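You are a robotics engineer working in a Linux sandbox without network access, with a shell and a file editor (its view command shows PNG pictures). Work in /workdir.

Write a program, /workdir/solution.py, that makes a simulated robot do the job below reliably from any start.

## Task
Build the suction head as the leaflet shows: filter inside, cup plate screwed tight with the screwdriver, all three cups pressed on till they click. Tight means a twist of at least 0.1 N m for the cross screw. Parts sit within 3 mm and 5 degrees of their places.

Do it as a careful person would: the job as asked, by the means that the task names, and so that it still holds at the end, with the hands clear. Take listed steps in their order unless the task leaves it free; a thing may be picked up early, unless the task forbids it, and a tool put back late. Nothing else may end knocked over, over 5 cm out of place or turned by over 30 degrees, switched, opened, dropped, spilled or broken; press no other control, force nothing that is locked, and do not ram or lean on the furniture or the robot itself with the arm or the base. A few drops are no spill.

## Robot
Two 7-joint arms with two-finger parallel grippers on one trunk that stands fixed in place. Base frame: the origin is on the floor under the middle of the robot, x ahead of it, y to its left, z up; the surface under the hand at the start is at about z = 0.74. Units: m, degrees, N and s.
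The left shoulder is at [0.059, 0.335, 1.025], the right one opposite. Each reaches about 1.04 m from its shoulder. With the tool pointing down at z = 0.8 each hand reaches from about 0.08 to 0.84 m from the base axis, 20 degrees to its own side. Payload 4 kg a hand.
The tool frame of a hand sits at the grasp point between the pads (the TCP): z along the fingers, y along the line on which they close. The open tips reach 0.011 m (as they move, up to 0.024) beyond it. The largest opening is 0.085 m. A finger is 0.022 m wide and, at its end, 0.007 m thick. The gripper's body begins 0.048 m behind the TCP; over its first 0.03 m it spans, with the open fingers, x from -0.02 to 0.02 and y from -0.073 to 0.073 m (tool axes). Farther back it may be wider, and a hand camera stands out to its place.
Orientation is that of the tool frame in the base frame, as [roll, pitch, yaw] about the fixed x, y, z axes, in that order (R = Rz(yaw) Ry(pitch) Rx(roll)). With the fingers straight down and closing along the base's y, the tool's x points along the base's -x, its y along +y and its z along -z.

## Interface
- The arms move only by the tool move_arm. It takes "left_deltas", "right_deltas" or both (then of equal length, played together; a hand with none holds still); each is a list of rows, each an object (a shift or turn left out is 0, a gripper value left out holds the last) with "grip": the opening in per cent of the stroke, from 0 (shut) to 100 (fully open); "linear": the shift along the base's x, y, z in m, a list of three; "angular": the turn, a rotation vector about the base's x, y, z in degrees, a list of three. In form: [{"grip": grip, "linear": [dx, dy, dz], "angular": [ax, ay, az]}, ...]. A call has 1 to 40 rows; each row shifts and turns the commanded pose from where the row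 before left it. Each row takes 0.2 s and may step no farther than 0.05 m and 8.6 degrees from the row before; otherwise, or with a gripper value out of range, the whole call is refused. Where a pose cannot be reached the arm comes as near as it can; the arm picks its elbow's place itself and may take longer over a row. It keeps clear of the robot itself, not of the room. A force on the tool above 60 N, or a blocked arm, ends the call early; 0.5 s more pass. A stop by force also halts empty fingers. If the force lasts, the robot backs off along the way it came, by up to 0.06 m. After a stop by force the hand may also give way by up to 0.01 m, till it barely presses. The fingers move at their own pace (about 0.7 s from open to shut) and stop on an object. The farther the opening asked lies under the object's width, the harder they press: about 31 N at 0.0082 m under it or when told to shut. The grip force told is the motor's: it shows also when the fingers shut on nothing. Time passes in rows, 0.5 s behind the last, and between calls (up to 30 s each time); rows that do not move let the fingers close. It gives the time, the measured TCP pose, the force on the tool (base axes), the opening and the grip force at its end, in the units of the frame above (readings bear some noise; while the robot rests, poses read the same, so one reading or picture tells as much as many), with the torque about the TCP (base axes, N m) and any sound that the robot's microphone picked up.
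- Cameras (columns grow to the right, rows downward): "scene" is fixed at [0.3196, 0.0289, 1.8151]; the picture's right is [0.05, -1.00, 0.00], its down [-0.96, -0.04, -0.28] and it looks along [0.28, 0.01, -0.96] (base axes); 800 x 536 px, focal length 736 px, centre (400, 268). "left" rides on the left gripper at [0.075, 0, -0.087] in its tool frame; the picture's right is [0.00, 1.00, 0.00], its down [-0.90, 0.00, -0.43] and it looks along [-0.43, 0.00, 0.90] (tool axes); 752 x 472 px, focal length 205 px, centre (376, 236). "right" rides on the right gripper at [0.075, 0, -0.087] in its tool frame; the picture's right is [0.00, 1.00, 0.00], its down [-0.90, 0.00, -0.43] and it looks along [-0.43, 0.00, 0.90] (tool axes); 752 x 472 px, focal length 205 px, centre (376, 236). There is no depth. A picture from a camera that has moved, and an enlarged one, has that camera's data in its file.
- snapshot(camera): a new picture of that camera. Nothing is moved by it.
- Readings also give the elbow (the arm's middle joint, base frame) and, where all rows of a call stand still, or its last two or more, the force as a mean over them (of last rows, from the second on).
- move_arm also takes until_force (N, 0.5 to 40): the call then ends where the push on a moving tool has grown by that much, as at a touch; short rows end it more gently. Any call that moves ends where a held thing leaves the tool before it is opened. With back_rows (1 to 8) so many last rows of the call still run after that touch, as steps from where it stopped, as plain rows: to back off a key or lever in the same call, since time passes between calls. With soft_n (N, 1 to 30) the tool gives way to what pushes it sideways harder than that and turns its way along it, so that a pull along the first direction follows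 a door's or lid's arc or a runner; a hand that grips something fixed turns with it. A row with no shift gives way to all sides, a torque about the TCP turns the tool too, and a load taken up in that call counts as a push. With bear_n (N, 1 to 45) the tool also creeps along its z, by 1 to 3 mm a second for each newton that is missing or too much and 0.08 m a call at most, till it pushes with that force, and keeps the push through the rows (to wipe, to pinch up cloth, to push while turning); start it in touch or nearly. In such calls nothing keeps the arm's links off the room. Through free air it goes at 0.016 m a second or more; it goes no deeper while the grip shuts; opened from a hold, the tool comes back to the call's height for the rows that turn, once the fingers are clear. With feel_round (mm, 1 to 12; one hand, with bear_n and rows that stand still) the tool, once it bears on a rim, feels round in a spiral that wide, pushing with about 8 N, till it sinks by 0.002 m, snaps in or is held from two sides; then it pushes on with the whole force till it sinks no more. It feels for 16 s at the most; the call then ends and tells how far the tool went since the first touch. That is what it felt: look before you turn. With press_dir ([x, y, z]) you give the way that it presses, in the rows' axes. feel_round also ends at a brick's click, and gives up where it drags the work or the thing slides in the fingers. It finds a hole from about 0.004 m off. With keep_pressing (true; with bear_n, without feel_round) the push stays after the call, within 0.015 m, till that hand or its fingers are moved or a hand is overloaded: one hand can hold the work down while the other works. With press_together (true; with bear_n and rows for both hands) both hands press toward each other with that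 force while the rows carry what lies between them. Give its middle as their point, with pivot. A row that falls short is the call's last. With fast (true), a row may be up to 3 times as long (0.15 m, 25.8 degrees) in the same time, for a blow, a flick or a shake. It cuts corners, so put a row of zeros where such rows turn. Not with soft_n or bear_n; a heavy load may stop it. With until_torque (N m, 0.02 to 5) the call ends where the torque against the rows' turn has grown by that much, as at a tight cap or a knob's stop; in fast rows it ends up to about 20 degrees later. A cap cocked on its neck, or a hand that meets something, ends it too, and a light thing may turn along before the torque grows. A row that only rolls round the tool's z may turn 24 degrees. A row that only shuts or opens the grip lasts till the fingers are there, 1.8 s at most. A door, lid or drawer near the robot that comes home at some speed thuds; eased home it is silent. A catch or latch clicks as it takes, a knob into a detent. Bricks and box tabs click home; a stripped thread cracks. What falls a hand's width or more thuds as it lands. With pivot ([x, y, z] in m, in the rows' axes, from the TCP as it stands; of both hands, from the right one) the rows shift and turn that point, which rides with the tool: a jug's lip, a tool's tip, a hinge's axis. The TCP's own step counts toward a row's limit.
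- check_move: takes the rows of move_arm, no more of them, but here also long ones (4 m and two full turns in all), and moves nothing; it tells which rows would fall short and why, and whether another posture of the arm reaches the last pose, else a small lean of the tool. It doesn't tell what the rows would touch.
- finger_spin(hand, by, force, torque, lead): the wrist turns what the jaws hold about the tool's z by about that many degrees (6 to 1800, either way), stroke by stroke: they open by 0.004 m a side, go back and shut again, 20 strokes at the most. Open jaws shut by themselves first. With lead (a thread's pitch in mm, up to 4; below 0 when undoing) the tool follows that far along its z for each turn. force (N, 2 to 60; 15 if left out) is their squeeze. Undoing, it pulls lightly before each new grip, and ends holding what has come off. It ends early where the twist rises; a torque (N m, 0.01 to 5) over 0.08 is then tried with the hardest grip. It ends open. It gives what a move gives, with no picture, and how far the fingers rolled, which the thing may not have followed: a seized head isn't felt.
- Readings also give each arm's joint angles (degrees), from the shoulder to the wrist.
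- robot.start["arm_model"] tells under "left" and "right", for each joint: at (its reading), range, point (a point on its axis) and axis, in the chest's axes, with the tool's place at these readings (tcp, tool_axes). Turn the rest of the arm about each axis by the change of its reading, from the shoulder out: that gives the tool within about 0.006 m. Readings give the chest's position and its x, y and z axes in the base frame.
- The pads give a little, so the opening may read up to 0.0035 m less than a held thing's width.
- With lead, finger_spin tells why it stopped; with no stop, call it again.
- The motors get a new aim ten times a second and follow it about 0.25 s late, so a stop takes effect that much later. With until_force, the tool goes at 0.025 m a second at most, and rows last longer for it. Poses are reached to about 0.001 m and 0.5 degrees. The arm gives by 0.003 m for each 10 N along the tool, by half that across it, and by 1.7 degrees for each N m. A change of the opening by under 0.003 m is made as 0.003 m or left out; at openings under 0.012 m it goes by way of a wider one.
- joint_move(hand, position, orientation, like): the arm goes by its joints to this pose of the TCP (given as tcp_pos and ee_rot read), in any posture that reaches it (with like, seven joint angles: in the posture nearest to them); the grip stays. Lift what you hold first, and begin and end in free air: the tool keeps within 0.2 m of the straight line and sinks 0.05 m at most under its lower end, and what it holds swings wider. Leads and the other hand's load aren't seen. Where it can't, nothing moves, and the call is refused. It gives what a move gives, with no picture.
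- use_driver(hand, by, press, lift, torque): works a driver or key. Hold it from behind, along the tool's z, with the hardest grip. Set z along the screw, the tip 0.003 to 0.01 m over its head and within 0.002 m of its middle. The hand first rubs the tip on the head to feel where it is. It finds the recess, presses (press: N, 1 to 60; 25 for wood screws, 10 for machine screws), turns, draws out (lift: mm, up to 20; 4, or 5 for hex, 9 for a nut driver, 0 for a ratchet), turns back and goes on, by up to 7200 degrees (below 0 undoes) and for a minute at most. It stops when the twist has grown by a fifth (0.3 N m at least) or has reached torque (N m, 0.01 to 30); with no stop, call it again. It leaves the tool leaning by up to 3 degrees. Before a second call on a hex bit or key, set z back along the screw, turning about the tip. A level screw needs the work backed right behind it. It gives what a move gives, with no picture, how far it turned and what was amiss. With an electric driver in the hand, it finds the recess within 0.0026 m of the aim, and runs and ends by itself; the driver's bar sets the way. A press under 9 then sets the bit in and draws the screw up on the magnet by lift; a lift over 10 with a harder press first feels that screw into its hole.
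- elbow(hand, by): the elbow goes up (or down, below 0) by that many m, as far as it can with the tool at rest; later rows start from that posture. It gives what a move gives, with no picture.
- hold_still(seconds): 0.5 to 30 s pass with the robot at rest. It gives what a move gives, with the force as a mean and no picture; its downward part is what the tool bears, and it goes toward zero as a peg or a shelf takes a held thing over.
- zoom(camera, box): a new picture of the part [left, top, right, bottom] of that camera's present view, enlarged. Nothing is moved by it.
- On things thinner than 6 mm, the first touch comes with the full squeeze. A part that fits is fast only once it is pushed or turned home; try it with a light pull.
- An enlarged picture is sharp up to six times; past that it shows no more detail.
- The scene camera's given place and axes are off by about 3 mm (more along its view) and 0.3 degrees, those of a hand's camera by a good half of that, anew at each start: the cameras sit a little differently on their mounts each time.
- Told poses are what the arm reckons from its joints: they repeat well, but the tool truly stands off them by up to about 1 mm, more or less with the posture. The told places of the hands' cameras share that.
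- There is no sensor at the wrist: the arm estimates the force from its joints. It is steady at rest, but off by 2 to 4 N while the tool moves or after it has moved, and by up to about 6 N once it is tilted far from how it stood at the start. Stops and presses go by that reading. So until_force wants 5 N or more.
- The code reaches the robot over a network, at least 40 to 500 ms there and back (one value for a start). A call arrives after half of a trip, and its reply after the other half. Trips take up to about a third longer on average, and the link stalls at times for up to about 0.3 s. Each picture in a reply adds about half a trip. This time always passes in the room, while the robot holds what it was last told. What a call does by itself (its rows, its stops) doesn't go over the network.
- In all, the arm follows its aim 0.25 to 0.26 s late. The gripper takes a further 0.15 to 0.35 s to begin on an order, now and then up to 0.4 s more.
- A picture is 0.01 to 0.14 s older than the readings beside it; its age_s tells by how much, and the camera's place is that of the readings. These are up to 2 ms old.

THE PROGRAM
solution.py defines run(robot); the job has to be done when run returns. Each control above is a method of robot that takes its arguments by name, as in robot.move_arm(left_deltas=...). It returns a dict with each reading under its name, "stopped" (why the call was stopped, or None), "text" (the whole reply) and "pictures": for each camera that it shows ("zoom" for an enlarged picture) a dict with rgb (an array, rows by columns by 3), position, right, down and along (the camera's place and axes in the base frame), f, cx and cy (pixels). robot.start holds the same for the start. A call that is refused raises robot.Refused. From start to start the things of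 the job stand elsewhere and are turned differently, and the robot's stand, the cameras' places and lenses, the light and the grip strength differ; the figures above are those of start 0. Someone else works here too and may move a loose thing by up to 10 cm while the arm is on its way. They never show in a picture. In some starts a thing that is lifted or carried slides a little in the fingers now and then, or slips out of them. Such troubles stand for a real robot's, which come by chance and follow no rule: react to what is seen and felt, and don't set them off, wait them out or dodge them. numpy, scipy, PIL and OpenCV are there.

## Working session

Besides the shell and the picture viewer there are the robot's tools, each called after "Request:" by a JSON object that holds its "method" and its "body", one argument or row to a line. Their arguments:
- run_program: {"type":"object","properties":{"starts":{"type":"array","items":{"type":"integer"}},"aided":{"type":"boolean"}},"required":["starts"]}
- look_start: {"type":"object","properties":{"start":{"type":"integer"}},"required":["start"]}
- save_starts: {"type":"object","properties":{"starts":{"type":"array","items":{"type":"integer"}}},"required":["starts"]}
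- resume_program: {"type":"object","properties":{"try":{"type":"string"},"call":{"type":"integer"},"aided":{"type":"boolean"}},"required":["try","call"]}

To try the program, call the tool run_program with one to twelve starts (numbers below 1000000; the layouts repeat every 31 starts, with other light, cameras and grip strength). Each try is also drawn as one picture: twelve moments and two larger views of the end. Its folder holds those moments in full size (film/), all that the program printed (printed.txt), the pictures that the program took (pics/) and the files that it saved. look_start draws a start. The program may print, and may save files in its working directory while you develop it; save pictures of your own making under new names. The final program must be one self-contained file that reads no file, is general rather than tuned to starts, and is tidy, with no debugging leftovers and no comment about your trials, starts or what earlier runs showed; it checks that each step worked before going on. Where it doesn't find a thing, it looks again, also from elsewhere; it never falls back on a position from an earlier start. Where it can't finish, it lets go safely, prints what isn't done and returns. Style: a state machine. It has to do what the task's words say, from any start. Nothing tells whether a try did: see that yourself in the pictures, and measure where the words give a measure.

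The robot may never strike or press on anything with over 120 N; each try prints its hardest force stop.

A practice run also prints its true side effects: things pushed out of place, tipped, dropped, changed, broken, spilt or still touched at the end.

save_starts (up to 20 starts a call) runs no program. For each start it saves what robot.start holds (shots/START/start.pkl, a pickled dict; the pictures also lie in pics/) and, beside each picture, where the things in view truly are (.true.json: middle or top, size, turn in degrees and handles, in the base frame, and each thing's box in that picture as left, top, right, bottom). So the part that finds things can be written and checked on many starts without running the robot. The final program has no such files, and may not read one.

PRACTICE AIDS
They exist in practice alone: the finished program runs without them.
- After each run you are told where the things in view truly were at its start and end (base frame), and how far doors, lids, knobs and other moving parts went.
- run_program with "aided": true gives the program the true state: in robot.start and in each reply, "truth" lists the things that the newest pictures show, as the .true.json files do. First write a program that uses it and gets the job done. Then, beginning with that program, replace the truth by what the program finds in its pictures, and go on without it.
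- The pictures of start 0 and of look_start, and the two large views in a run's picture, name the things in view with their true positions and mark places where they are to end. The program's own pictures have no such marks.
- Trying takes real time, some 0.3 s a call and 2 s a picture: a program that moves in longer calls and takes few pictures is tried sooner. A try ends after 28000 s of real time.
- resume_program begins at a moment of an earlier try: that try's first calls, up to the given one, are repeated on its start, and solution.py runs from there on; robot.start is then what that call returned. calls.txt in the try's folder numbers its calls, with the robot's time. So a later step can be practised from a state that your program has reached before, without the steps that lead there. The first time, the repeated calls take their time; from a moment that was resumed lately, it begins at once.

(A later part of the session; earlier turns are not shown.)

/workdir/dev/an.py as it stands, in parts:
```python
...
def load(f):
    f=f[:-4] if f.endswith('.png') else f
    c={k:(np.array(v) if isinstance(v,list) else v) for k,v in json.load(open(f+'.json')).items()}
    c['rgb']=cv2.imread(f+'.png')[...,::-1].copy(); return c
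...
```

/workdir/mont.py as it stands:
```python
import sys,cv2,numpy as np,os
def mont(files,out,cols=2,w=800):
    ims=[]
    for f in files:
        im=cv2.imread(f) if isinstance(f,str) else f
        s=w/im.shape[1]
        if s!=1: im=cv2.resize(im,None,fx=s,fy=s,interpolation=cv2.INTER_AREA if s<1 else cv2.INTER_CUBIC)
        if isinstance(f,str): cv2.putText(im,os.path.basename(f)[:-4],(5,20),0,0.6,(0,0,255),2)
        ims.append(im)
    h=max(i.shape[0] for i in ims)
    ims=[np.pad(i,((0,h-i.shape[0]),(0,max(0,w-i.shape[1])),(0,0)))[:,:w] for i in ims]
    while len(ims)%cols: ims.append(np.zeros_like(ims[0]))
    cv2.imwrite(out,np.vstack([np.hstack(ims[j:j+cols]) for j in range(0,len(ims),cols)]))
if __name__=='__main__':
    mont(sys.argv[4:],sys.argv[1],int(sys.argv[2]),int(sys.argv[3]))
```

```bash
cd /workdir; ls; ls runs; cat dev/base.py; cat dev/an.py; cat solution.py; ls runs/018*/ runs/018*/pics
```

```text
dev
mont.py
pics
runs
shots
solution.py
start0
v
003_start0
004_start0
005_start0
006_start0
007_start0
008_start0
009_start0
010_start0
011_start0
012_start0
013_start0
014_start0
015_start0
016_start0
017_start0
018_start0
import numpy as np, cv2, time, pickle
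from scipy.spatial.transform import Rotation as Rot
np.set_printoptions(precision=4,suppress=True,linewidth=200)
DOWN=np.diag([-1.,1.,-1.])
def rot(axis,deg):
    a=np.asarray(axis,float); return Rot.from_rotvec(a/np.linalg.norm(a)*np.radians(deg)).as_matrix()
def down(yaw=0): return rot([0,0,1],yaw)@DOWN
class B:
    def __init__(s,robot):
        s.r=robot; s.st=dict(robot.start); s.n=0; s.cmd={h:s.pose(h) for h in('left','right')}
    def upd(s,r):
        s.n+=1
        for k,v in r.items():
            s.st[k]=v
        if r.get('stopped'): print('STOPPED',r['stopped'][:110])
        return r
    def pose(s,h):
        return np.array(s.st[h+'_tcp_pos']),Rot.from_euler('xyz',s.st[h+'_ee_rot'],degrees=True).as_matrix()
    def rows(s,h,p,R,step=0.04,ang=8,grip=None):
        p0,R0=s.cmd[h]
        if p is None:p=p0
        if R is None:R=R0
        d=np.asarray(p)-p0; w=Rot.from_matrix(R@R0.T).as_rotvec(degrees=True)
        n=int(max(1,np.ceil(np.linalg.norm(d)/step),np.ceil(np.linalg.norm(w)/ang)))
        s.cmd[h]=(np.array(p,float),R)
        row={'linear':(d/n).tolist(),'angular':(w/n).tolist()}
        if grip is not None: row['grip']=float(np.clip(grip/0.085*100,0,100))
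        return [row]*n
    def go(s,h,p=None,R=None,grip=None,step=0.04,ang=8,**kw):
        rows=s.rows(h,p,R,step,ang,grip)
        for i in range(0,len(rows),40):
            r=s.upd(s.r.move_arm(**{h+'_deltas':rows[i:i+40]},**kw))
            if r['stopped']:break
        if r['stopped'] or kw.get('bear_n') or np.linalg.norm(s.pose(h)[0]-s.cmd[h][0])>0.004:
            if not r['stopped']: print('resync',s.pose(h)[0]-s.cmd[h][0],extra(r))
            s.cmd[h]=s.pose(h)
        return r
    def call(s,name,**kw):
        r=s.upd(getattr(s.r,name)(**kw)); h=kw.get('hand')
        if h: s.cmd[h]=s.pose(h); s.show(h,name)
        print(extra(r)); return r
    def grip(s,h,w):
        return s.upd(s.r.move_arm(**{h+'_deltas':[{'grip':float(np.clip(w/0.085*100,0,100))}]}))
    def show(s,h,tag=''):
        print(tag,'#%d'%s.n,h,s.st[h+'_tcp_pos'],s.st[h+'_ee_rot'],'F',s.st[h+'_wrist_force'],'T',s.st[h+'_torque'],'open',s.st[h+'_opening'],s.st[h+'_gripper_force'],'q',s.st[h+'_joint angles'])
    def snap(s,c):
        r=s.upd(s.r.snapshot(camera=c)); return r['pictures'][c]
    def cam(s,c):
        if c=='scene': return pickle.load(open('/workdir/shots/0/start.pkl','rb'))['pictures']['scene'] 
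        p,R=s.pose(c)
        return dict(position=p+R@[0.075,0,-0.087],right=R@[0,1,0],down=R@[-0.9026,0,-0.4305],along=R@[-0.4305,0,0.9026],f=204.7,cx=376,cy=236)
    def zoom(s,c,P,k=6):
        cam=s.cam(c); u,v=proj(cam,P)
        W,H=(800,536) if c=='scene' else (752,472)
        w,h=W/k,H/k
        l=np.clip(u-w/2,0,W-w); t=np.clip(v-h/2,0,H-h)
        r=s.upd(s.r.zoom(camera=c,box=[float(l),float(t),float(l+w),float(t+h)])); return r['pictures']['zoom']
def proj(c,P):
    d=np.asarray(P,float)-c['position']; z=d@c['along']
    return np.stack([c['cx']+c['f']*(d@c['right'])/z,c['cy']+c['f']*(d@c['down'])/z],-1)
def ray(c,uv):
    uv=np.asarray(uv,float)
    return np.asarray(c['along'])+((uv[...,:1]-c['cx'])*np.asarray(c['right'])+(uv[...,1:]-c['cy'])*np.asarray(c['down']))/c['f']
def onz(c,uv,z):
    d=ray(c,uv); return c['position']+d*(z-c['position'][2])/d[...,2:]
def tip(w):
    s=-0.088+w/2/0.057
    return 0.024-0.057*(1-np.sqrt(1-s*s))
def frame(z,x):
    z=np.asarray(z,float);z=z/np.linalg.norm(z);x=np.asarray(x,float);x=x-z*(x@z);x/=np.linalg.norm(x)
    return np.stack([x,np.cross(z,x),z],1)
def extra(r): 
    return [l for l in r['text'].split('\n') if not l.startswith(('left_','right_','chest','t:','left joints','right joints','stopped in'))]
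import sys,json,glob; sys.path.insert(0,'/workdir/dev'); sys.path.insert(0,'/workdir')
from base import *
from scipy.optimize import least_squares
from mont import mont
def load(f):
    f=f[:-4] if f.endswith('.png') else f
    c={k:(np.array(v) if isinstance(v,list) else v) for k,v in json.load(open(f+'.json')).items()}
    c['rgb']=cv2.imread(f+'.png')[...,::-1].copy(); return c
def rect(c,ctr,z,half,res,grid=0.01):
    n=int(2*half/res); g=(np.arange(n)-n/2+.5)*res
    X,Y=np.meshgrid(-g,-g,indexing='ij')
    P=np.stack([ctr[0]+X,ctr[1]+Y,np.full_like(X,z)],-1)
    uv=proj(c,P).astype(np.float32)-.5
    im=cv2.remap(c['rgb'],uv[...,0],uv[...,1],cv2.INTER_LINEAR)[...,::-1].copy()
    if grid:
        for k in range(-int(half/grid),int(half/grid)+1):
            i=int(n/2+k*grid/res)
            if 0<=i<n:
                col=(0,255,255) if k else (0,0,255)
                im[i,::4]=col; im[::4,i]=col
    return im
def tri(cs,uvs):
    A=np.zeros((3,3));b=np.zeros(3)
    for c,uv in zip(cs,uvs):
        d=ray(c,uv);d/=np.linalg.norm(d);M=np.eye(3)-np.outer(d,d);A+=M;b+=M@c['position']
    return np.linalg.solve(A,b)
import sys; sys.path.insert(0,'/workdir/dev')
from base import *
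def run(robot):
    b=B(robot); L='left'; Rr='right'
    H=np.array([0.600,0.090,0.815])
    p,R=b.pose(L); b.go(L,p+[0,0,0.08],R); b.go(L,[0.42,0.30,1.08],R)
    R=down(-90)
    C=np.array([0.644,-0.278])
    b.go(Rr,[*C,0.86],R,grip=0.055)
    b.go(Rr,[*C,0.776-0.022+0.022],R,step=0.02); b.show(Rr)
    b.zoom(Rr,[*C,0.76],4)
    b.grip(Rr,0); b.show(Rr,'grip')
    b.go(Rr,[*C,0.90],R); b.show(Rr)
    p,_=b.pose(Rr); b.zoom(Rr,p+[0,0,-0.02],4)
    N=H+[0.03,-0.052,0.025]
    b.go(Rr,N+[0,0,0.036+0.02],R);b.go(Rr,N+[0,0,0.036+0.004],R,step=0.005); b.show(Rr)
    b.zoom(Rr,N,4)
    r=b.go(Rr,N+[0,0,0.036-0.02],R,step=0.0015,until_force=6); b.show(Rr,'touch'); print(extra(r))
    b.zoom(Rr,N,4)
    r=b.call('move_arm',right_deltas=[{}]*10,bear_n=25); b.show(Rr,'bear'); b.cmd[Rr]=b.pose(Rr)
    b.zoom(Rr,N,4)
    r=b.call('move_arm',right_deltas=[{}]*10,bear_n=40); b.show(Rr,'bear'); b.cmd[Rr]=b.pose(Rr)
    p,_=b.pose(Rr)
    r=b.go(Rr,p+[0,0,0.004],R,step=0.001,until_force=6); b.show(Rr,'pull'); print(extra(r))
    b.grip(Rr,0.055)
    b.go(Rr,N+[0,0,0.09],R); b.zoom(Rr,N,4)
runs/018_start0/:
calls.txt
film
film.png
pics
printed.txt
solution.py

runs/018_start0/pics:
147_zoom.json
147_zoom.png
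152_zoom.json
152_zoom.png
155_zoom.json
155_zoom.png
158_zoom.json
158_zoom.png
161_zoom.json
161_zoom.png
163_zoom.json
163_zoom.png
168_zoom.json
168_zoom.png
```

```bash
cd /workdir; cat mont.py; cat shots/0/pics/000_scene.true.json | head -150; cat runs/018*/printed.txt
```

```text
import sys,cv2,numpy as np,os
def mont(files,out,cols=2,w=800):
    ims=[]
    for f in files:
        im=cv2.imread(f) if isinstance(f,str) else f
        s=w/im.shape[1]
        if s!=1: im=cv2.resize(im,None,fx=s,fy=s,interpolation=cv2.INTER_AREA if s<1 else cv2.INTER_CUBIC)
        if isinstance(f,str): cv2.putText(im,os.path.basename(f)[:-4],(5,20),0,0.6,(0,0,255),2)
        ims.append(im)
    h=max(i.shape[0] for i in ims)
    ims=[np.pad(i,((0,h-i.shape[0]),(0,max(0,w-i.shape[1])),(0,0)))[:,:w] for i in ims]
    while len(ims)%cols: ims.append(np.zeros_like(ims[0]))
    cv2.imwrite(out,np.vstack([np.hstack(ims[j:j+cols]) for j in range(0,len(ims),cols)]))
if __name__=='__main__':
    mont(sys.argv[4:],sys.argv[1],int(sys.argv[2]),int(sys.argv[3]))
{"time_s": 0.0, "things": [{"name": "air filter", "centre": [0.667, 0.181, 0.759], "size": [0.032, 0.032, 0.038], "yaw": -29.0, "tilt": 0, "foot_top_z": [0.74, 0.778], "box": [301, 229, 325, 257]}, {"name": "cup plate", "centre": [0.606, 0.457, 0.755], "size": [0.143, 0.13, 0.03], "yaw": -56.0, "tilt": 0, "foot_top_z": [0.74, 0.77], "box": [71, 245, 152, 314]}, {"name": "cross screw", "centre": [0.722, -0.047, 0.744], "size": [0.011, 0.011, 0.018], "yaw": -29.0, "tilt": 78, "foot_top_z": [0.736, 0.753], "box": [459, 216, 471, 223]}, {"name": "cross screw", "centre": [0.665, -0.007, 0.744], "size": [0.011, 0.011, 0.018], "yaw": 11.0, "tilt": 78, "foot_top_z": [0.736, 0.753], "box": [431, 249, 443, 260]}, {"name": "suction cup", "centre":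 [0.644, -0.278, 0.758], "size": [0.04, 0.038, 0.036], "yaw": 31.0, "tilt": 0, "foot_top_z": [0.74, 0.776], "box": [609, 257, 638, 284]}, {"name": "suction cup", "centre": [0.727, 0.158, 0.758], "size": [0.04, 0.038, 0.036], "yaw": 92.0, "tilt": 0, "foot_top_z": [0.74, 0.776], "box": [317, 190, 344, 217]}, {"name": "suction cup", "centre": [0.705, -0.194, 0.758], "size": [0.04, 0.038, 0.036], "yaw": -172.0, "tilt": 0, "foot_top_z": [0.74, 0.776], "box": [552, 215, 579, 242]}, {"name": "cross screwdriver", "centre": [0.551, -0.128, 0.755], "size": [0.204, 0.034, 0.031], "yaw": -81.0, "tilt": 0, "foot_top_z": [0.74, 0.771], "handles": [[0.542, -0.073, 0.755]], "box": [448, 322, 580, 348]}]} #4 right [0.6437, -0.2787, 0.7759] [179.9, 0.1, 90.3] F [1.7, -0.2, 0.2] T [-0.14, 0.35, 0.05] open 0.0552 0.1 q [-12.6, 59.0, -36.4, 73.6, 36.6, 58.8, 61.2]
grip #6 right [0.6437, -0.2782, 0.7778] [-180.0, 0.0, 90.3] F [2.3, 0.0, 1.7] T [-0.16, 0.26, -0.01] open 0.0272 27.9 q [-12.5, 59.0, -36.5, 73.3, 36.4, 59.2, 61.3]
 #7 right [0.6431, -0.2785, 0.9004] [179.8, 0.0, 90.2] F [1.6, 0.1, -0.9] T [-0.2, 0.18, 0.18] open 0.0272 26.4 q [-13.1, 50.1, -39.6, 66.7, 30.8, 73.1, 65.6]
 #10 right [0.6294, 0.0378, 0.8802] [179.9, 0.1, 90.2] F [0.9, -0.7, -1.1] T [0.12, 0.09, 0.03] open 0.0387 30.9 q [23.9, 63.9, -34.8, 36.4, 31.1, 85.1, 46.3]
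STOPPED stopped in row 11 (right hand): the force on the tool changed by as much as was asked; the commanded pose now 
touch #12 right [0.6296, 0.0382, 0.8714] [179.9, 0.1, 90.2] F [1.0, 0.3, -0.3] T [0.08, 0.03, -0.08] open 0.0392 31.0 q [23.9, 64.3, -34.6, 37.2, 31.1, 84.0, 46.1]
[]
['heard: snap']
bear #14 right [0.6322, 0.038, 0.8617] [179.0, -0.5, 90.1] F [-1.1, -3.0, 22.4] T [0.03, 0.13, -0.1] open 0.0397 30.9 q [23.2, 64.2, -34.4, 39.6, 31.2, 81.0, 45.5]
[]
bear #16 right [0.6299, 0.0395, 0.8436] [179.9, -0.8, 90.4] F [-9.5, -6.7, 39.8] T [-0.07, 0.78, 0.09] open 0.0419 24.1 q [23.0, 65.6, -34.3, 40.0, 30.8, 79.8, 46.0]
STOPPED stopped in row 2 (right hand): the force on the tool changed by as much as was asked; the commanded pose now l
pull #17 right [0.6296, 0.0394, 0.8443] [-179.9, 0.0, 90.5] F [-0.1, -0.4, 2.3] T [0.09, 0.18, -0.15] open 0.0413 23.0 q [23.7, 65.6, -33.3, 39.2, 30.3, 80.7, 46.2]
[]
```

```bash
cd /workdir; python mont.py v/a.png 3 600 runs/018_start0/pics/*.png
```

```text
(no output)
```

View /workdir/v/a.png

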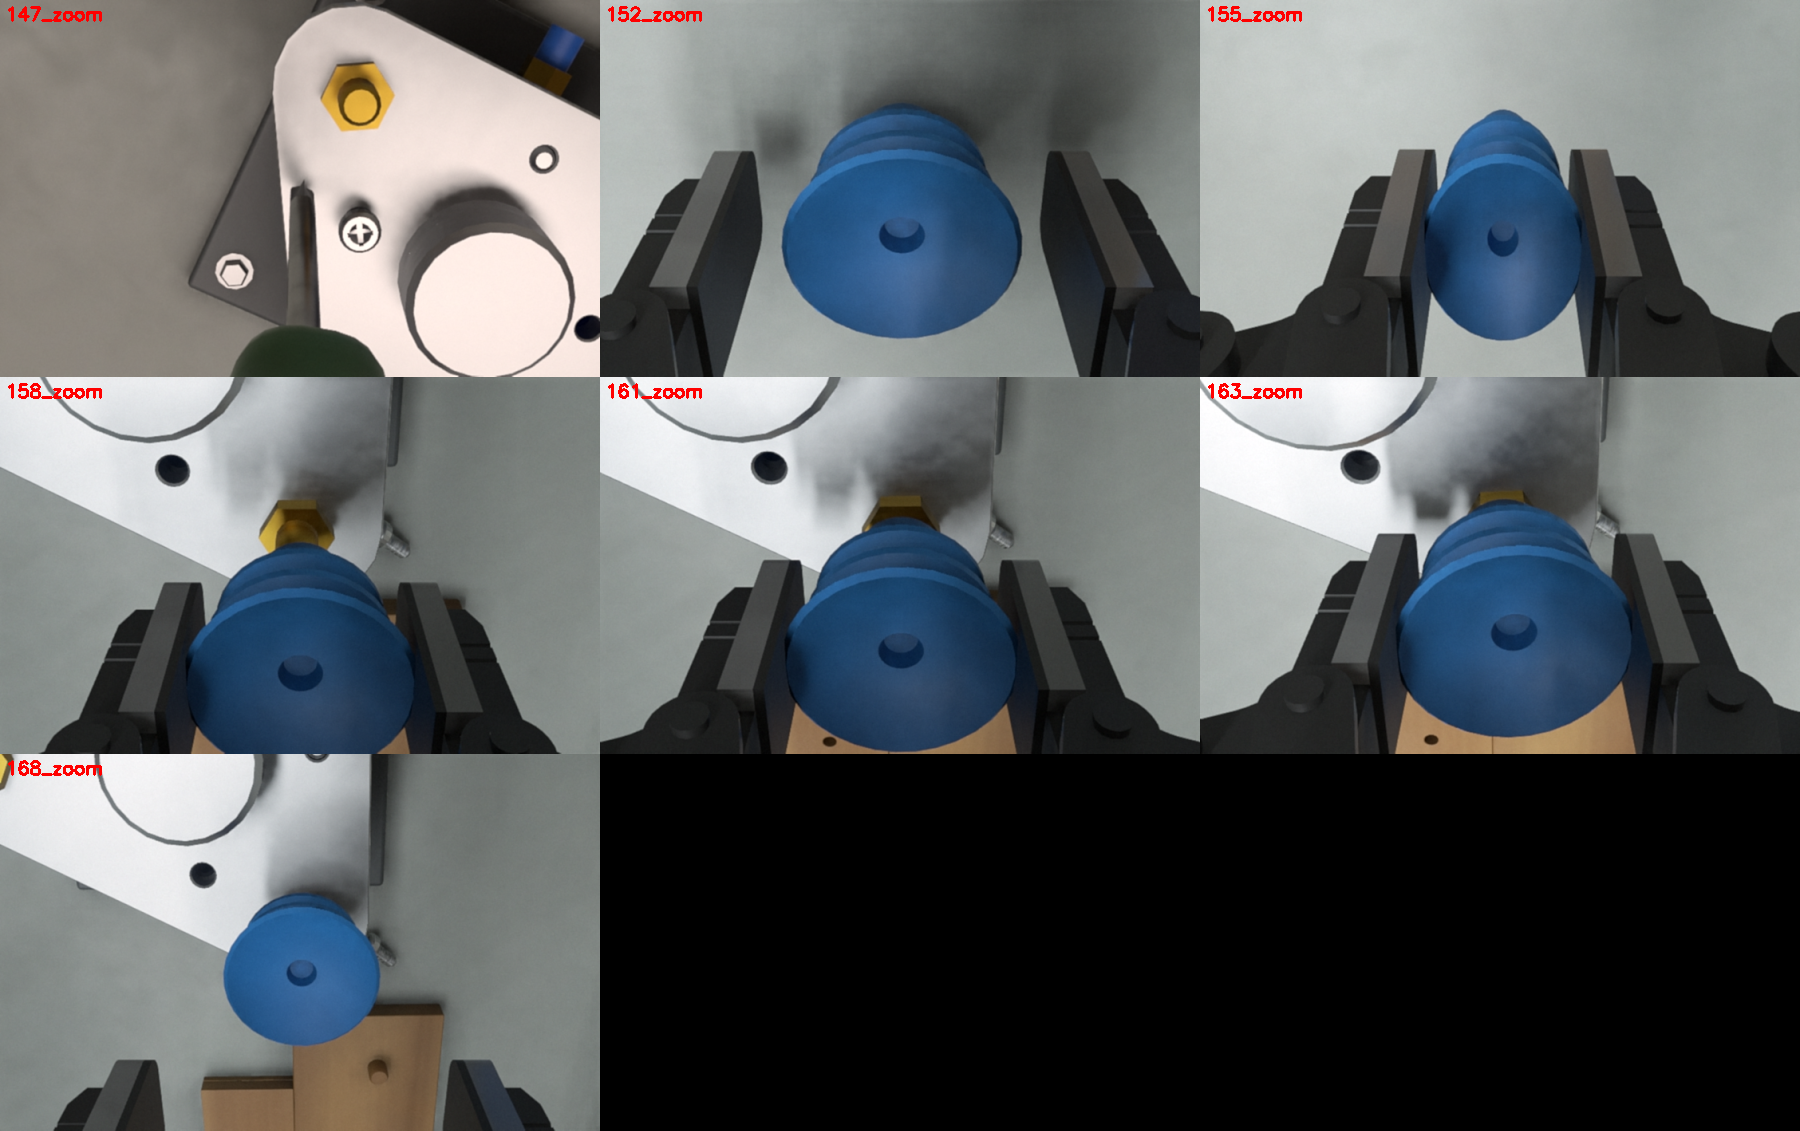

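View /workdir/start0/pics/000_scene.png

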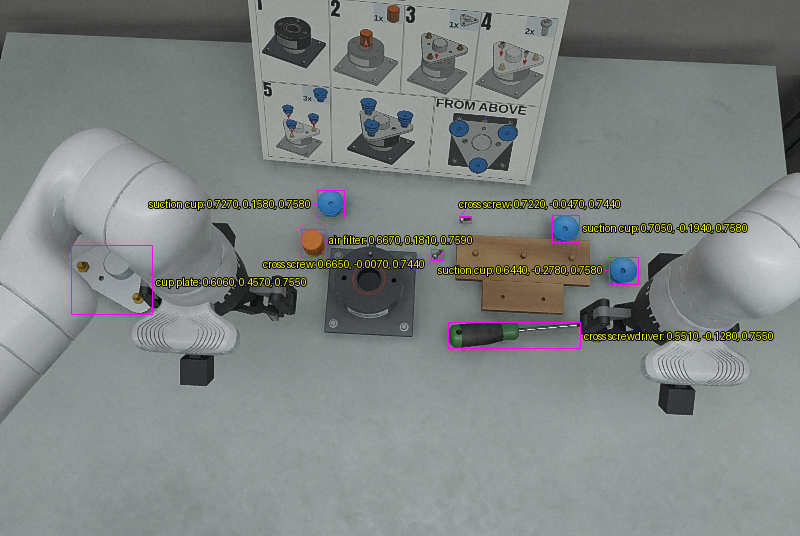

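```bash
cd /workdir; python mont.py v/a.png 3 660 $(for i in 1 2 3 4 5 6 7 8 9 10 11 12; do cp shots/$i/pics/000_scene.png v/s$i.png; echo v/s$i.png; done); python mont.py v/b.png 3 660 $(for i in 13 14 15 16 17 18 19 20; do cp shots/$i/pics/000_scene.png v/s$i.png; echo v/s$i.png; done)
python - <<'E'
import json
for s in range(21):
    T={}
    seen=[]
    for c in('scene','left','right'):
        for t in json.load(open(f'/workdir/shots/{s}/pics/000_{c}.true.json'))['things']:
            k=(t['name'],tuple(t['centre']))
            if k not in seen: seen.append(k); T.setdefault(t['name'],[]).append(t)
    print(s,' | '.join(n.split()[-1][:6]+':'+' '.join('(%.2f,%.2f%s%s)'%(t['centre'][0],t['centre'][1],',y%d'%t['yaw'] if 'cup'!=n.split()[-1] and 'filter' not in n else '', ',T%d z%.3f'%(t['tilt'],t['centre'][2]) if (t['tilt'] not in (0,78) or (n.endswith('cup') and (t['tilt'] or t['centre'][2]>0.76))) else '') for t in v) for n,v in T.items()))
E
```

```text
0 filter:(0.67,0.18) | plate:(0.61,0.46,y-56) | screw:(0.72,-0.05,y-29) (0.67,-0.01,y11) | cup:(0.64,-0.28) (0.73,0.16) (0.70,-0.19) | screwd:(0.55,-0.13,y-81)
1 filter:(0.51,0.24) | plate:(0.56,0.51,y178) | screw:(0.63,0.25,y-30) (0.91,-0.09,y107) | cup:(0.73,0.11) (0.77,0.05) (0.57,0.04) | screwd:(0.48,-0.01,y-84)
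2 filter:(0.74,0.20) | plate:(0.50,0.13,y95) | screw:(0.69,0.14,y-111) (0.65,-0.33,y-75) | cup:(0.75,0.14) (0.48,-0.00) (0.71,-0.29) | screwd:(0.53,-0.18,y-66)
3 filter:(0.77,0.29) | plate:(0.63,0.45,y131) | screw:(0.76,-0.26,y-113) (0.67,0.02,y75) | cup:(0.66,-0.23) (0.50,0.16) (0.77,-0.20) | screwd:(0.54,-0.02,y-102)
4 filter:(0.45,0.20) | plate:(0.71,0.24,y77) | screw:(0.75,0.07,y-84) | cup:(0.68,0.01) (0.51,0.06) (0.73,-0.26) | screwd:(0.47,-0.12,y-123)
5 filter:(0.71,0.27) | plate:(0.68,0.53,y-91) | screw:(0.53,-0.07,y120) (0.73,0.12,y154) | cup:(0.75,-0.02) (0.68,0.12) (0.71,-0.13) | screwd:(0.40,0.01,y-96)
6 filter:(0.58,0.27) | plate:(0.58,0.44,y-150) | screw:(0.76,0.05,y133) | cup:(0.64,-0.25) (0.65,0.25) (0.59,0.01) | screwd:(0.49,-0.06,y-59)
7 filter:(0.74,0.11) | plate:(0.66,0.33,y-134) | screw:(0.83,-0.28,y-63) (0.77,-0.18,y140) | cup:(0.67,-0.04) (0.68,-0.28) (0.69,-0.17,T0 z0.770) | screwd:(0.45,-0.10,y-72)
8 filter:(0.51,-0.08) | plate:(0.51,0.31,y-106) | screw:(0.73,-0.01,y26) (0.51,-0.14,y-119) | cup:(0.45,0.00) (0.76,0.04) (0.74,-0.30) | screwd:(0.46,-0.27,y-96)
9 filter:(0.48,0.15) | plate:(0.64,0.27,y142) | screw:(0.48,0.03,y-11) (0.65,-0.06,y-74) | cup:(0.64,-0.11,T0 z0.770) (0.70,-0.03) (0.72,-0.15) | screwd:(0.39,-0.10,y-123)
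10 filter:(0.65,0.13) | plate:(0.58,0.27,y20) | screw:(0.77,-0.17,y13) (0.79,-0.24,y-36) | cup:(0.60,-0.04) (0.65,-0.31) (0.71,-0.07) | screwd:(0.47,-0.09,y-110)
11 filter:(0.51,0.04) | plate:(0.58,0.33,y-112) | screw:(0.68,-0.29,y154) (0.76,0.10,y-57) | cup:(0.74,0.18) (0.57,0.18,T67 z0.756) (0.58,-0.07) | screwd:(0.47,-0.14,y-112)
12 filter:(0.66,0.20) | plate:(0.68,0.40,y-58) | screw:(0.63,-0.28,y-104) (0.65,-0.02,y-27) | cup:(0.75,-0.01) (0.70,0.07) (0.57,-0.17) | screwd:(0.40,-0.06,y-57) | leafle:(0.90,0.07,y-89)
13 filter:(0.54,0.14) | plate:(0.73,0.46,y-16) | screw:(0.74,0.05,y-111) (0.63,0.01,y96) | cup:(0.70,0.23) (0.76,0.10) (0.66,-0.08,T0 z0.770) | screwd:(0.52,-0.10,y-87)
14 filter:(0.71,0.25) | plate:(0.52,0.44,y173) | screw:(0.56,0.03,y-74) (0.51,0.25,y-146) | cup:(0.69,0.05) (0.59,-0.17) (0.47,0.07) | screwd:(0.44,-0.10,y-82)
15 filter:(0.56,0.12) | plate:(0.56,0.29,y120) | screw:(0.71,0.17,y-72) (0.66,0.15,y-81) | cup:(0.53,-0.05) (0.77,-0.27,T78 z0.756) (0.61,-0.15,T76 z0.756) | screwd:(0.53,-0.22,y-74)
16 filter:(0.60,0.23) | plate:(0.53,0.36,y-164) | screw:(0.71,-0.27,y-9) (0.43,0.12,y174) | cup:(0.53,0.22) (0.74,-0.14) (0.61,-0.00) | leafle:(0.86,0.22,y-93)
17 filter:(0.69,0.11) | plate:(0.72,0.41,y39) | screw:(0.66,0.21,y128) (0.66,-0.27,y-127) | cup:(0.73,0.00) (0.57,0.00) (0.68,-0.12,T0 z0.770) | screwd:(0.47,-0.16,y-120)
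18 filter:(0.70,-0.00) | plate:(0.56,0.33,y105) | screw:(0.46,-0.20,y-132) (0.80,-0.19,y-44) | cup:(0.73,0.16) (0.72,-0.09) (0.60,-0.11,T0 z0.770) | screwd:(0.40,-0.04,y-73)
19 filter:(0.57,0.30) | plate:(0.44,0.34,y165) | screw:(0.72,0.05,y-25) (0.50,0.20,y116) | cup:(0.70,0.29) (0.64,-0.03,T0 z0.770) (0.67,-0.18) | screwd:(0.40,0.06,y-104)
20 filter:(0.74,0.28) | plate:(0.71,0.39,y-93) | screw:(0.74,0.05,y104) (0.77,0.13,y97) | cup:(0.68,-0.05,T0 z0.770) (0.78,-0.18) (0.56,0.02) | screwd:(0.51,-0.16,y-90)
```

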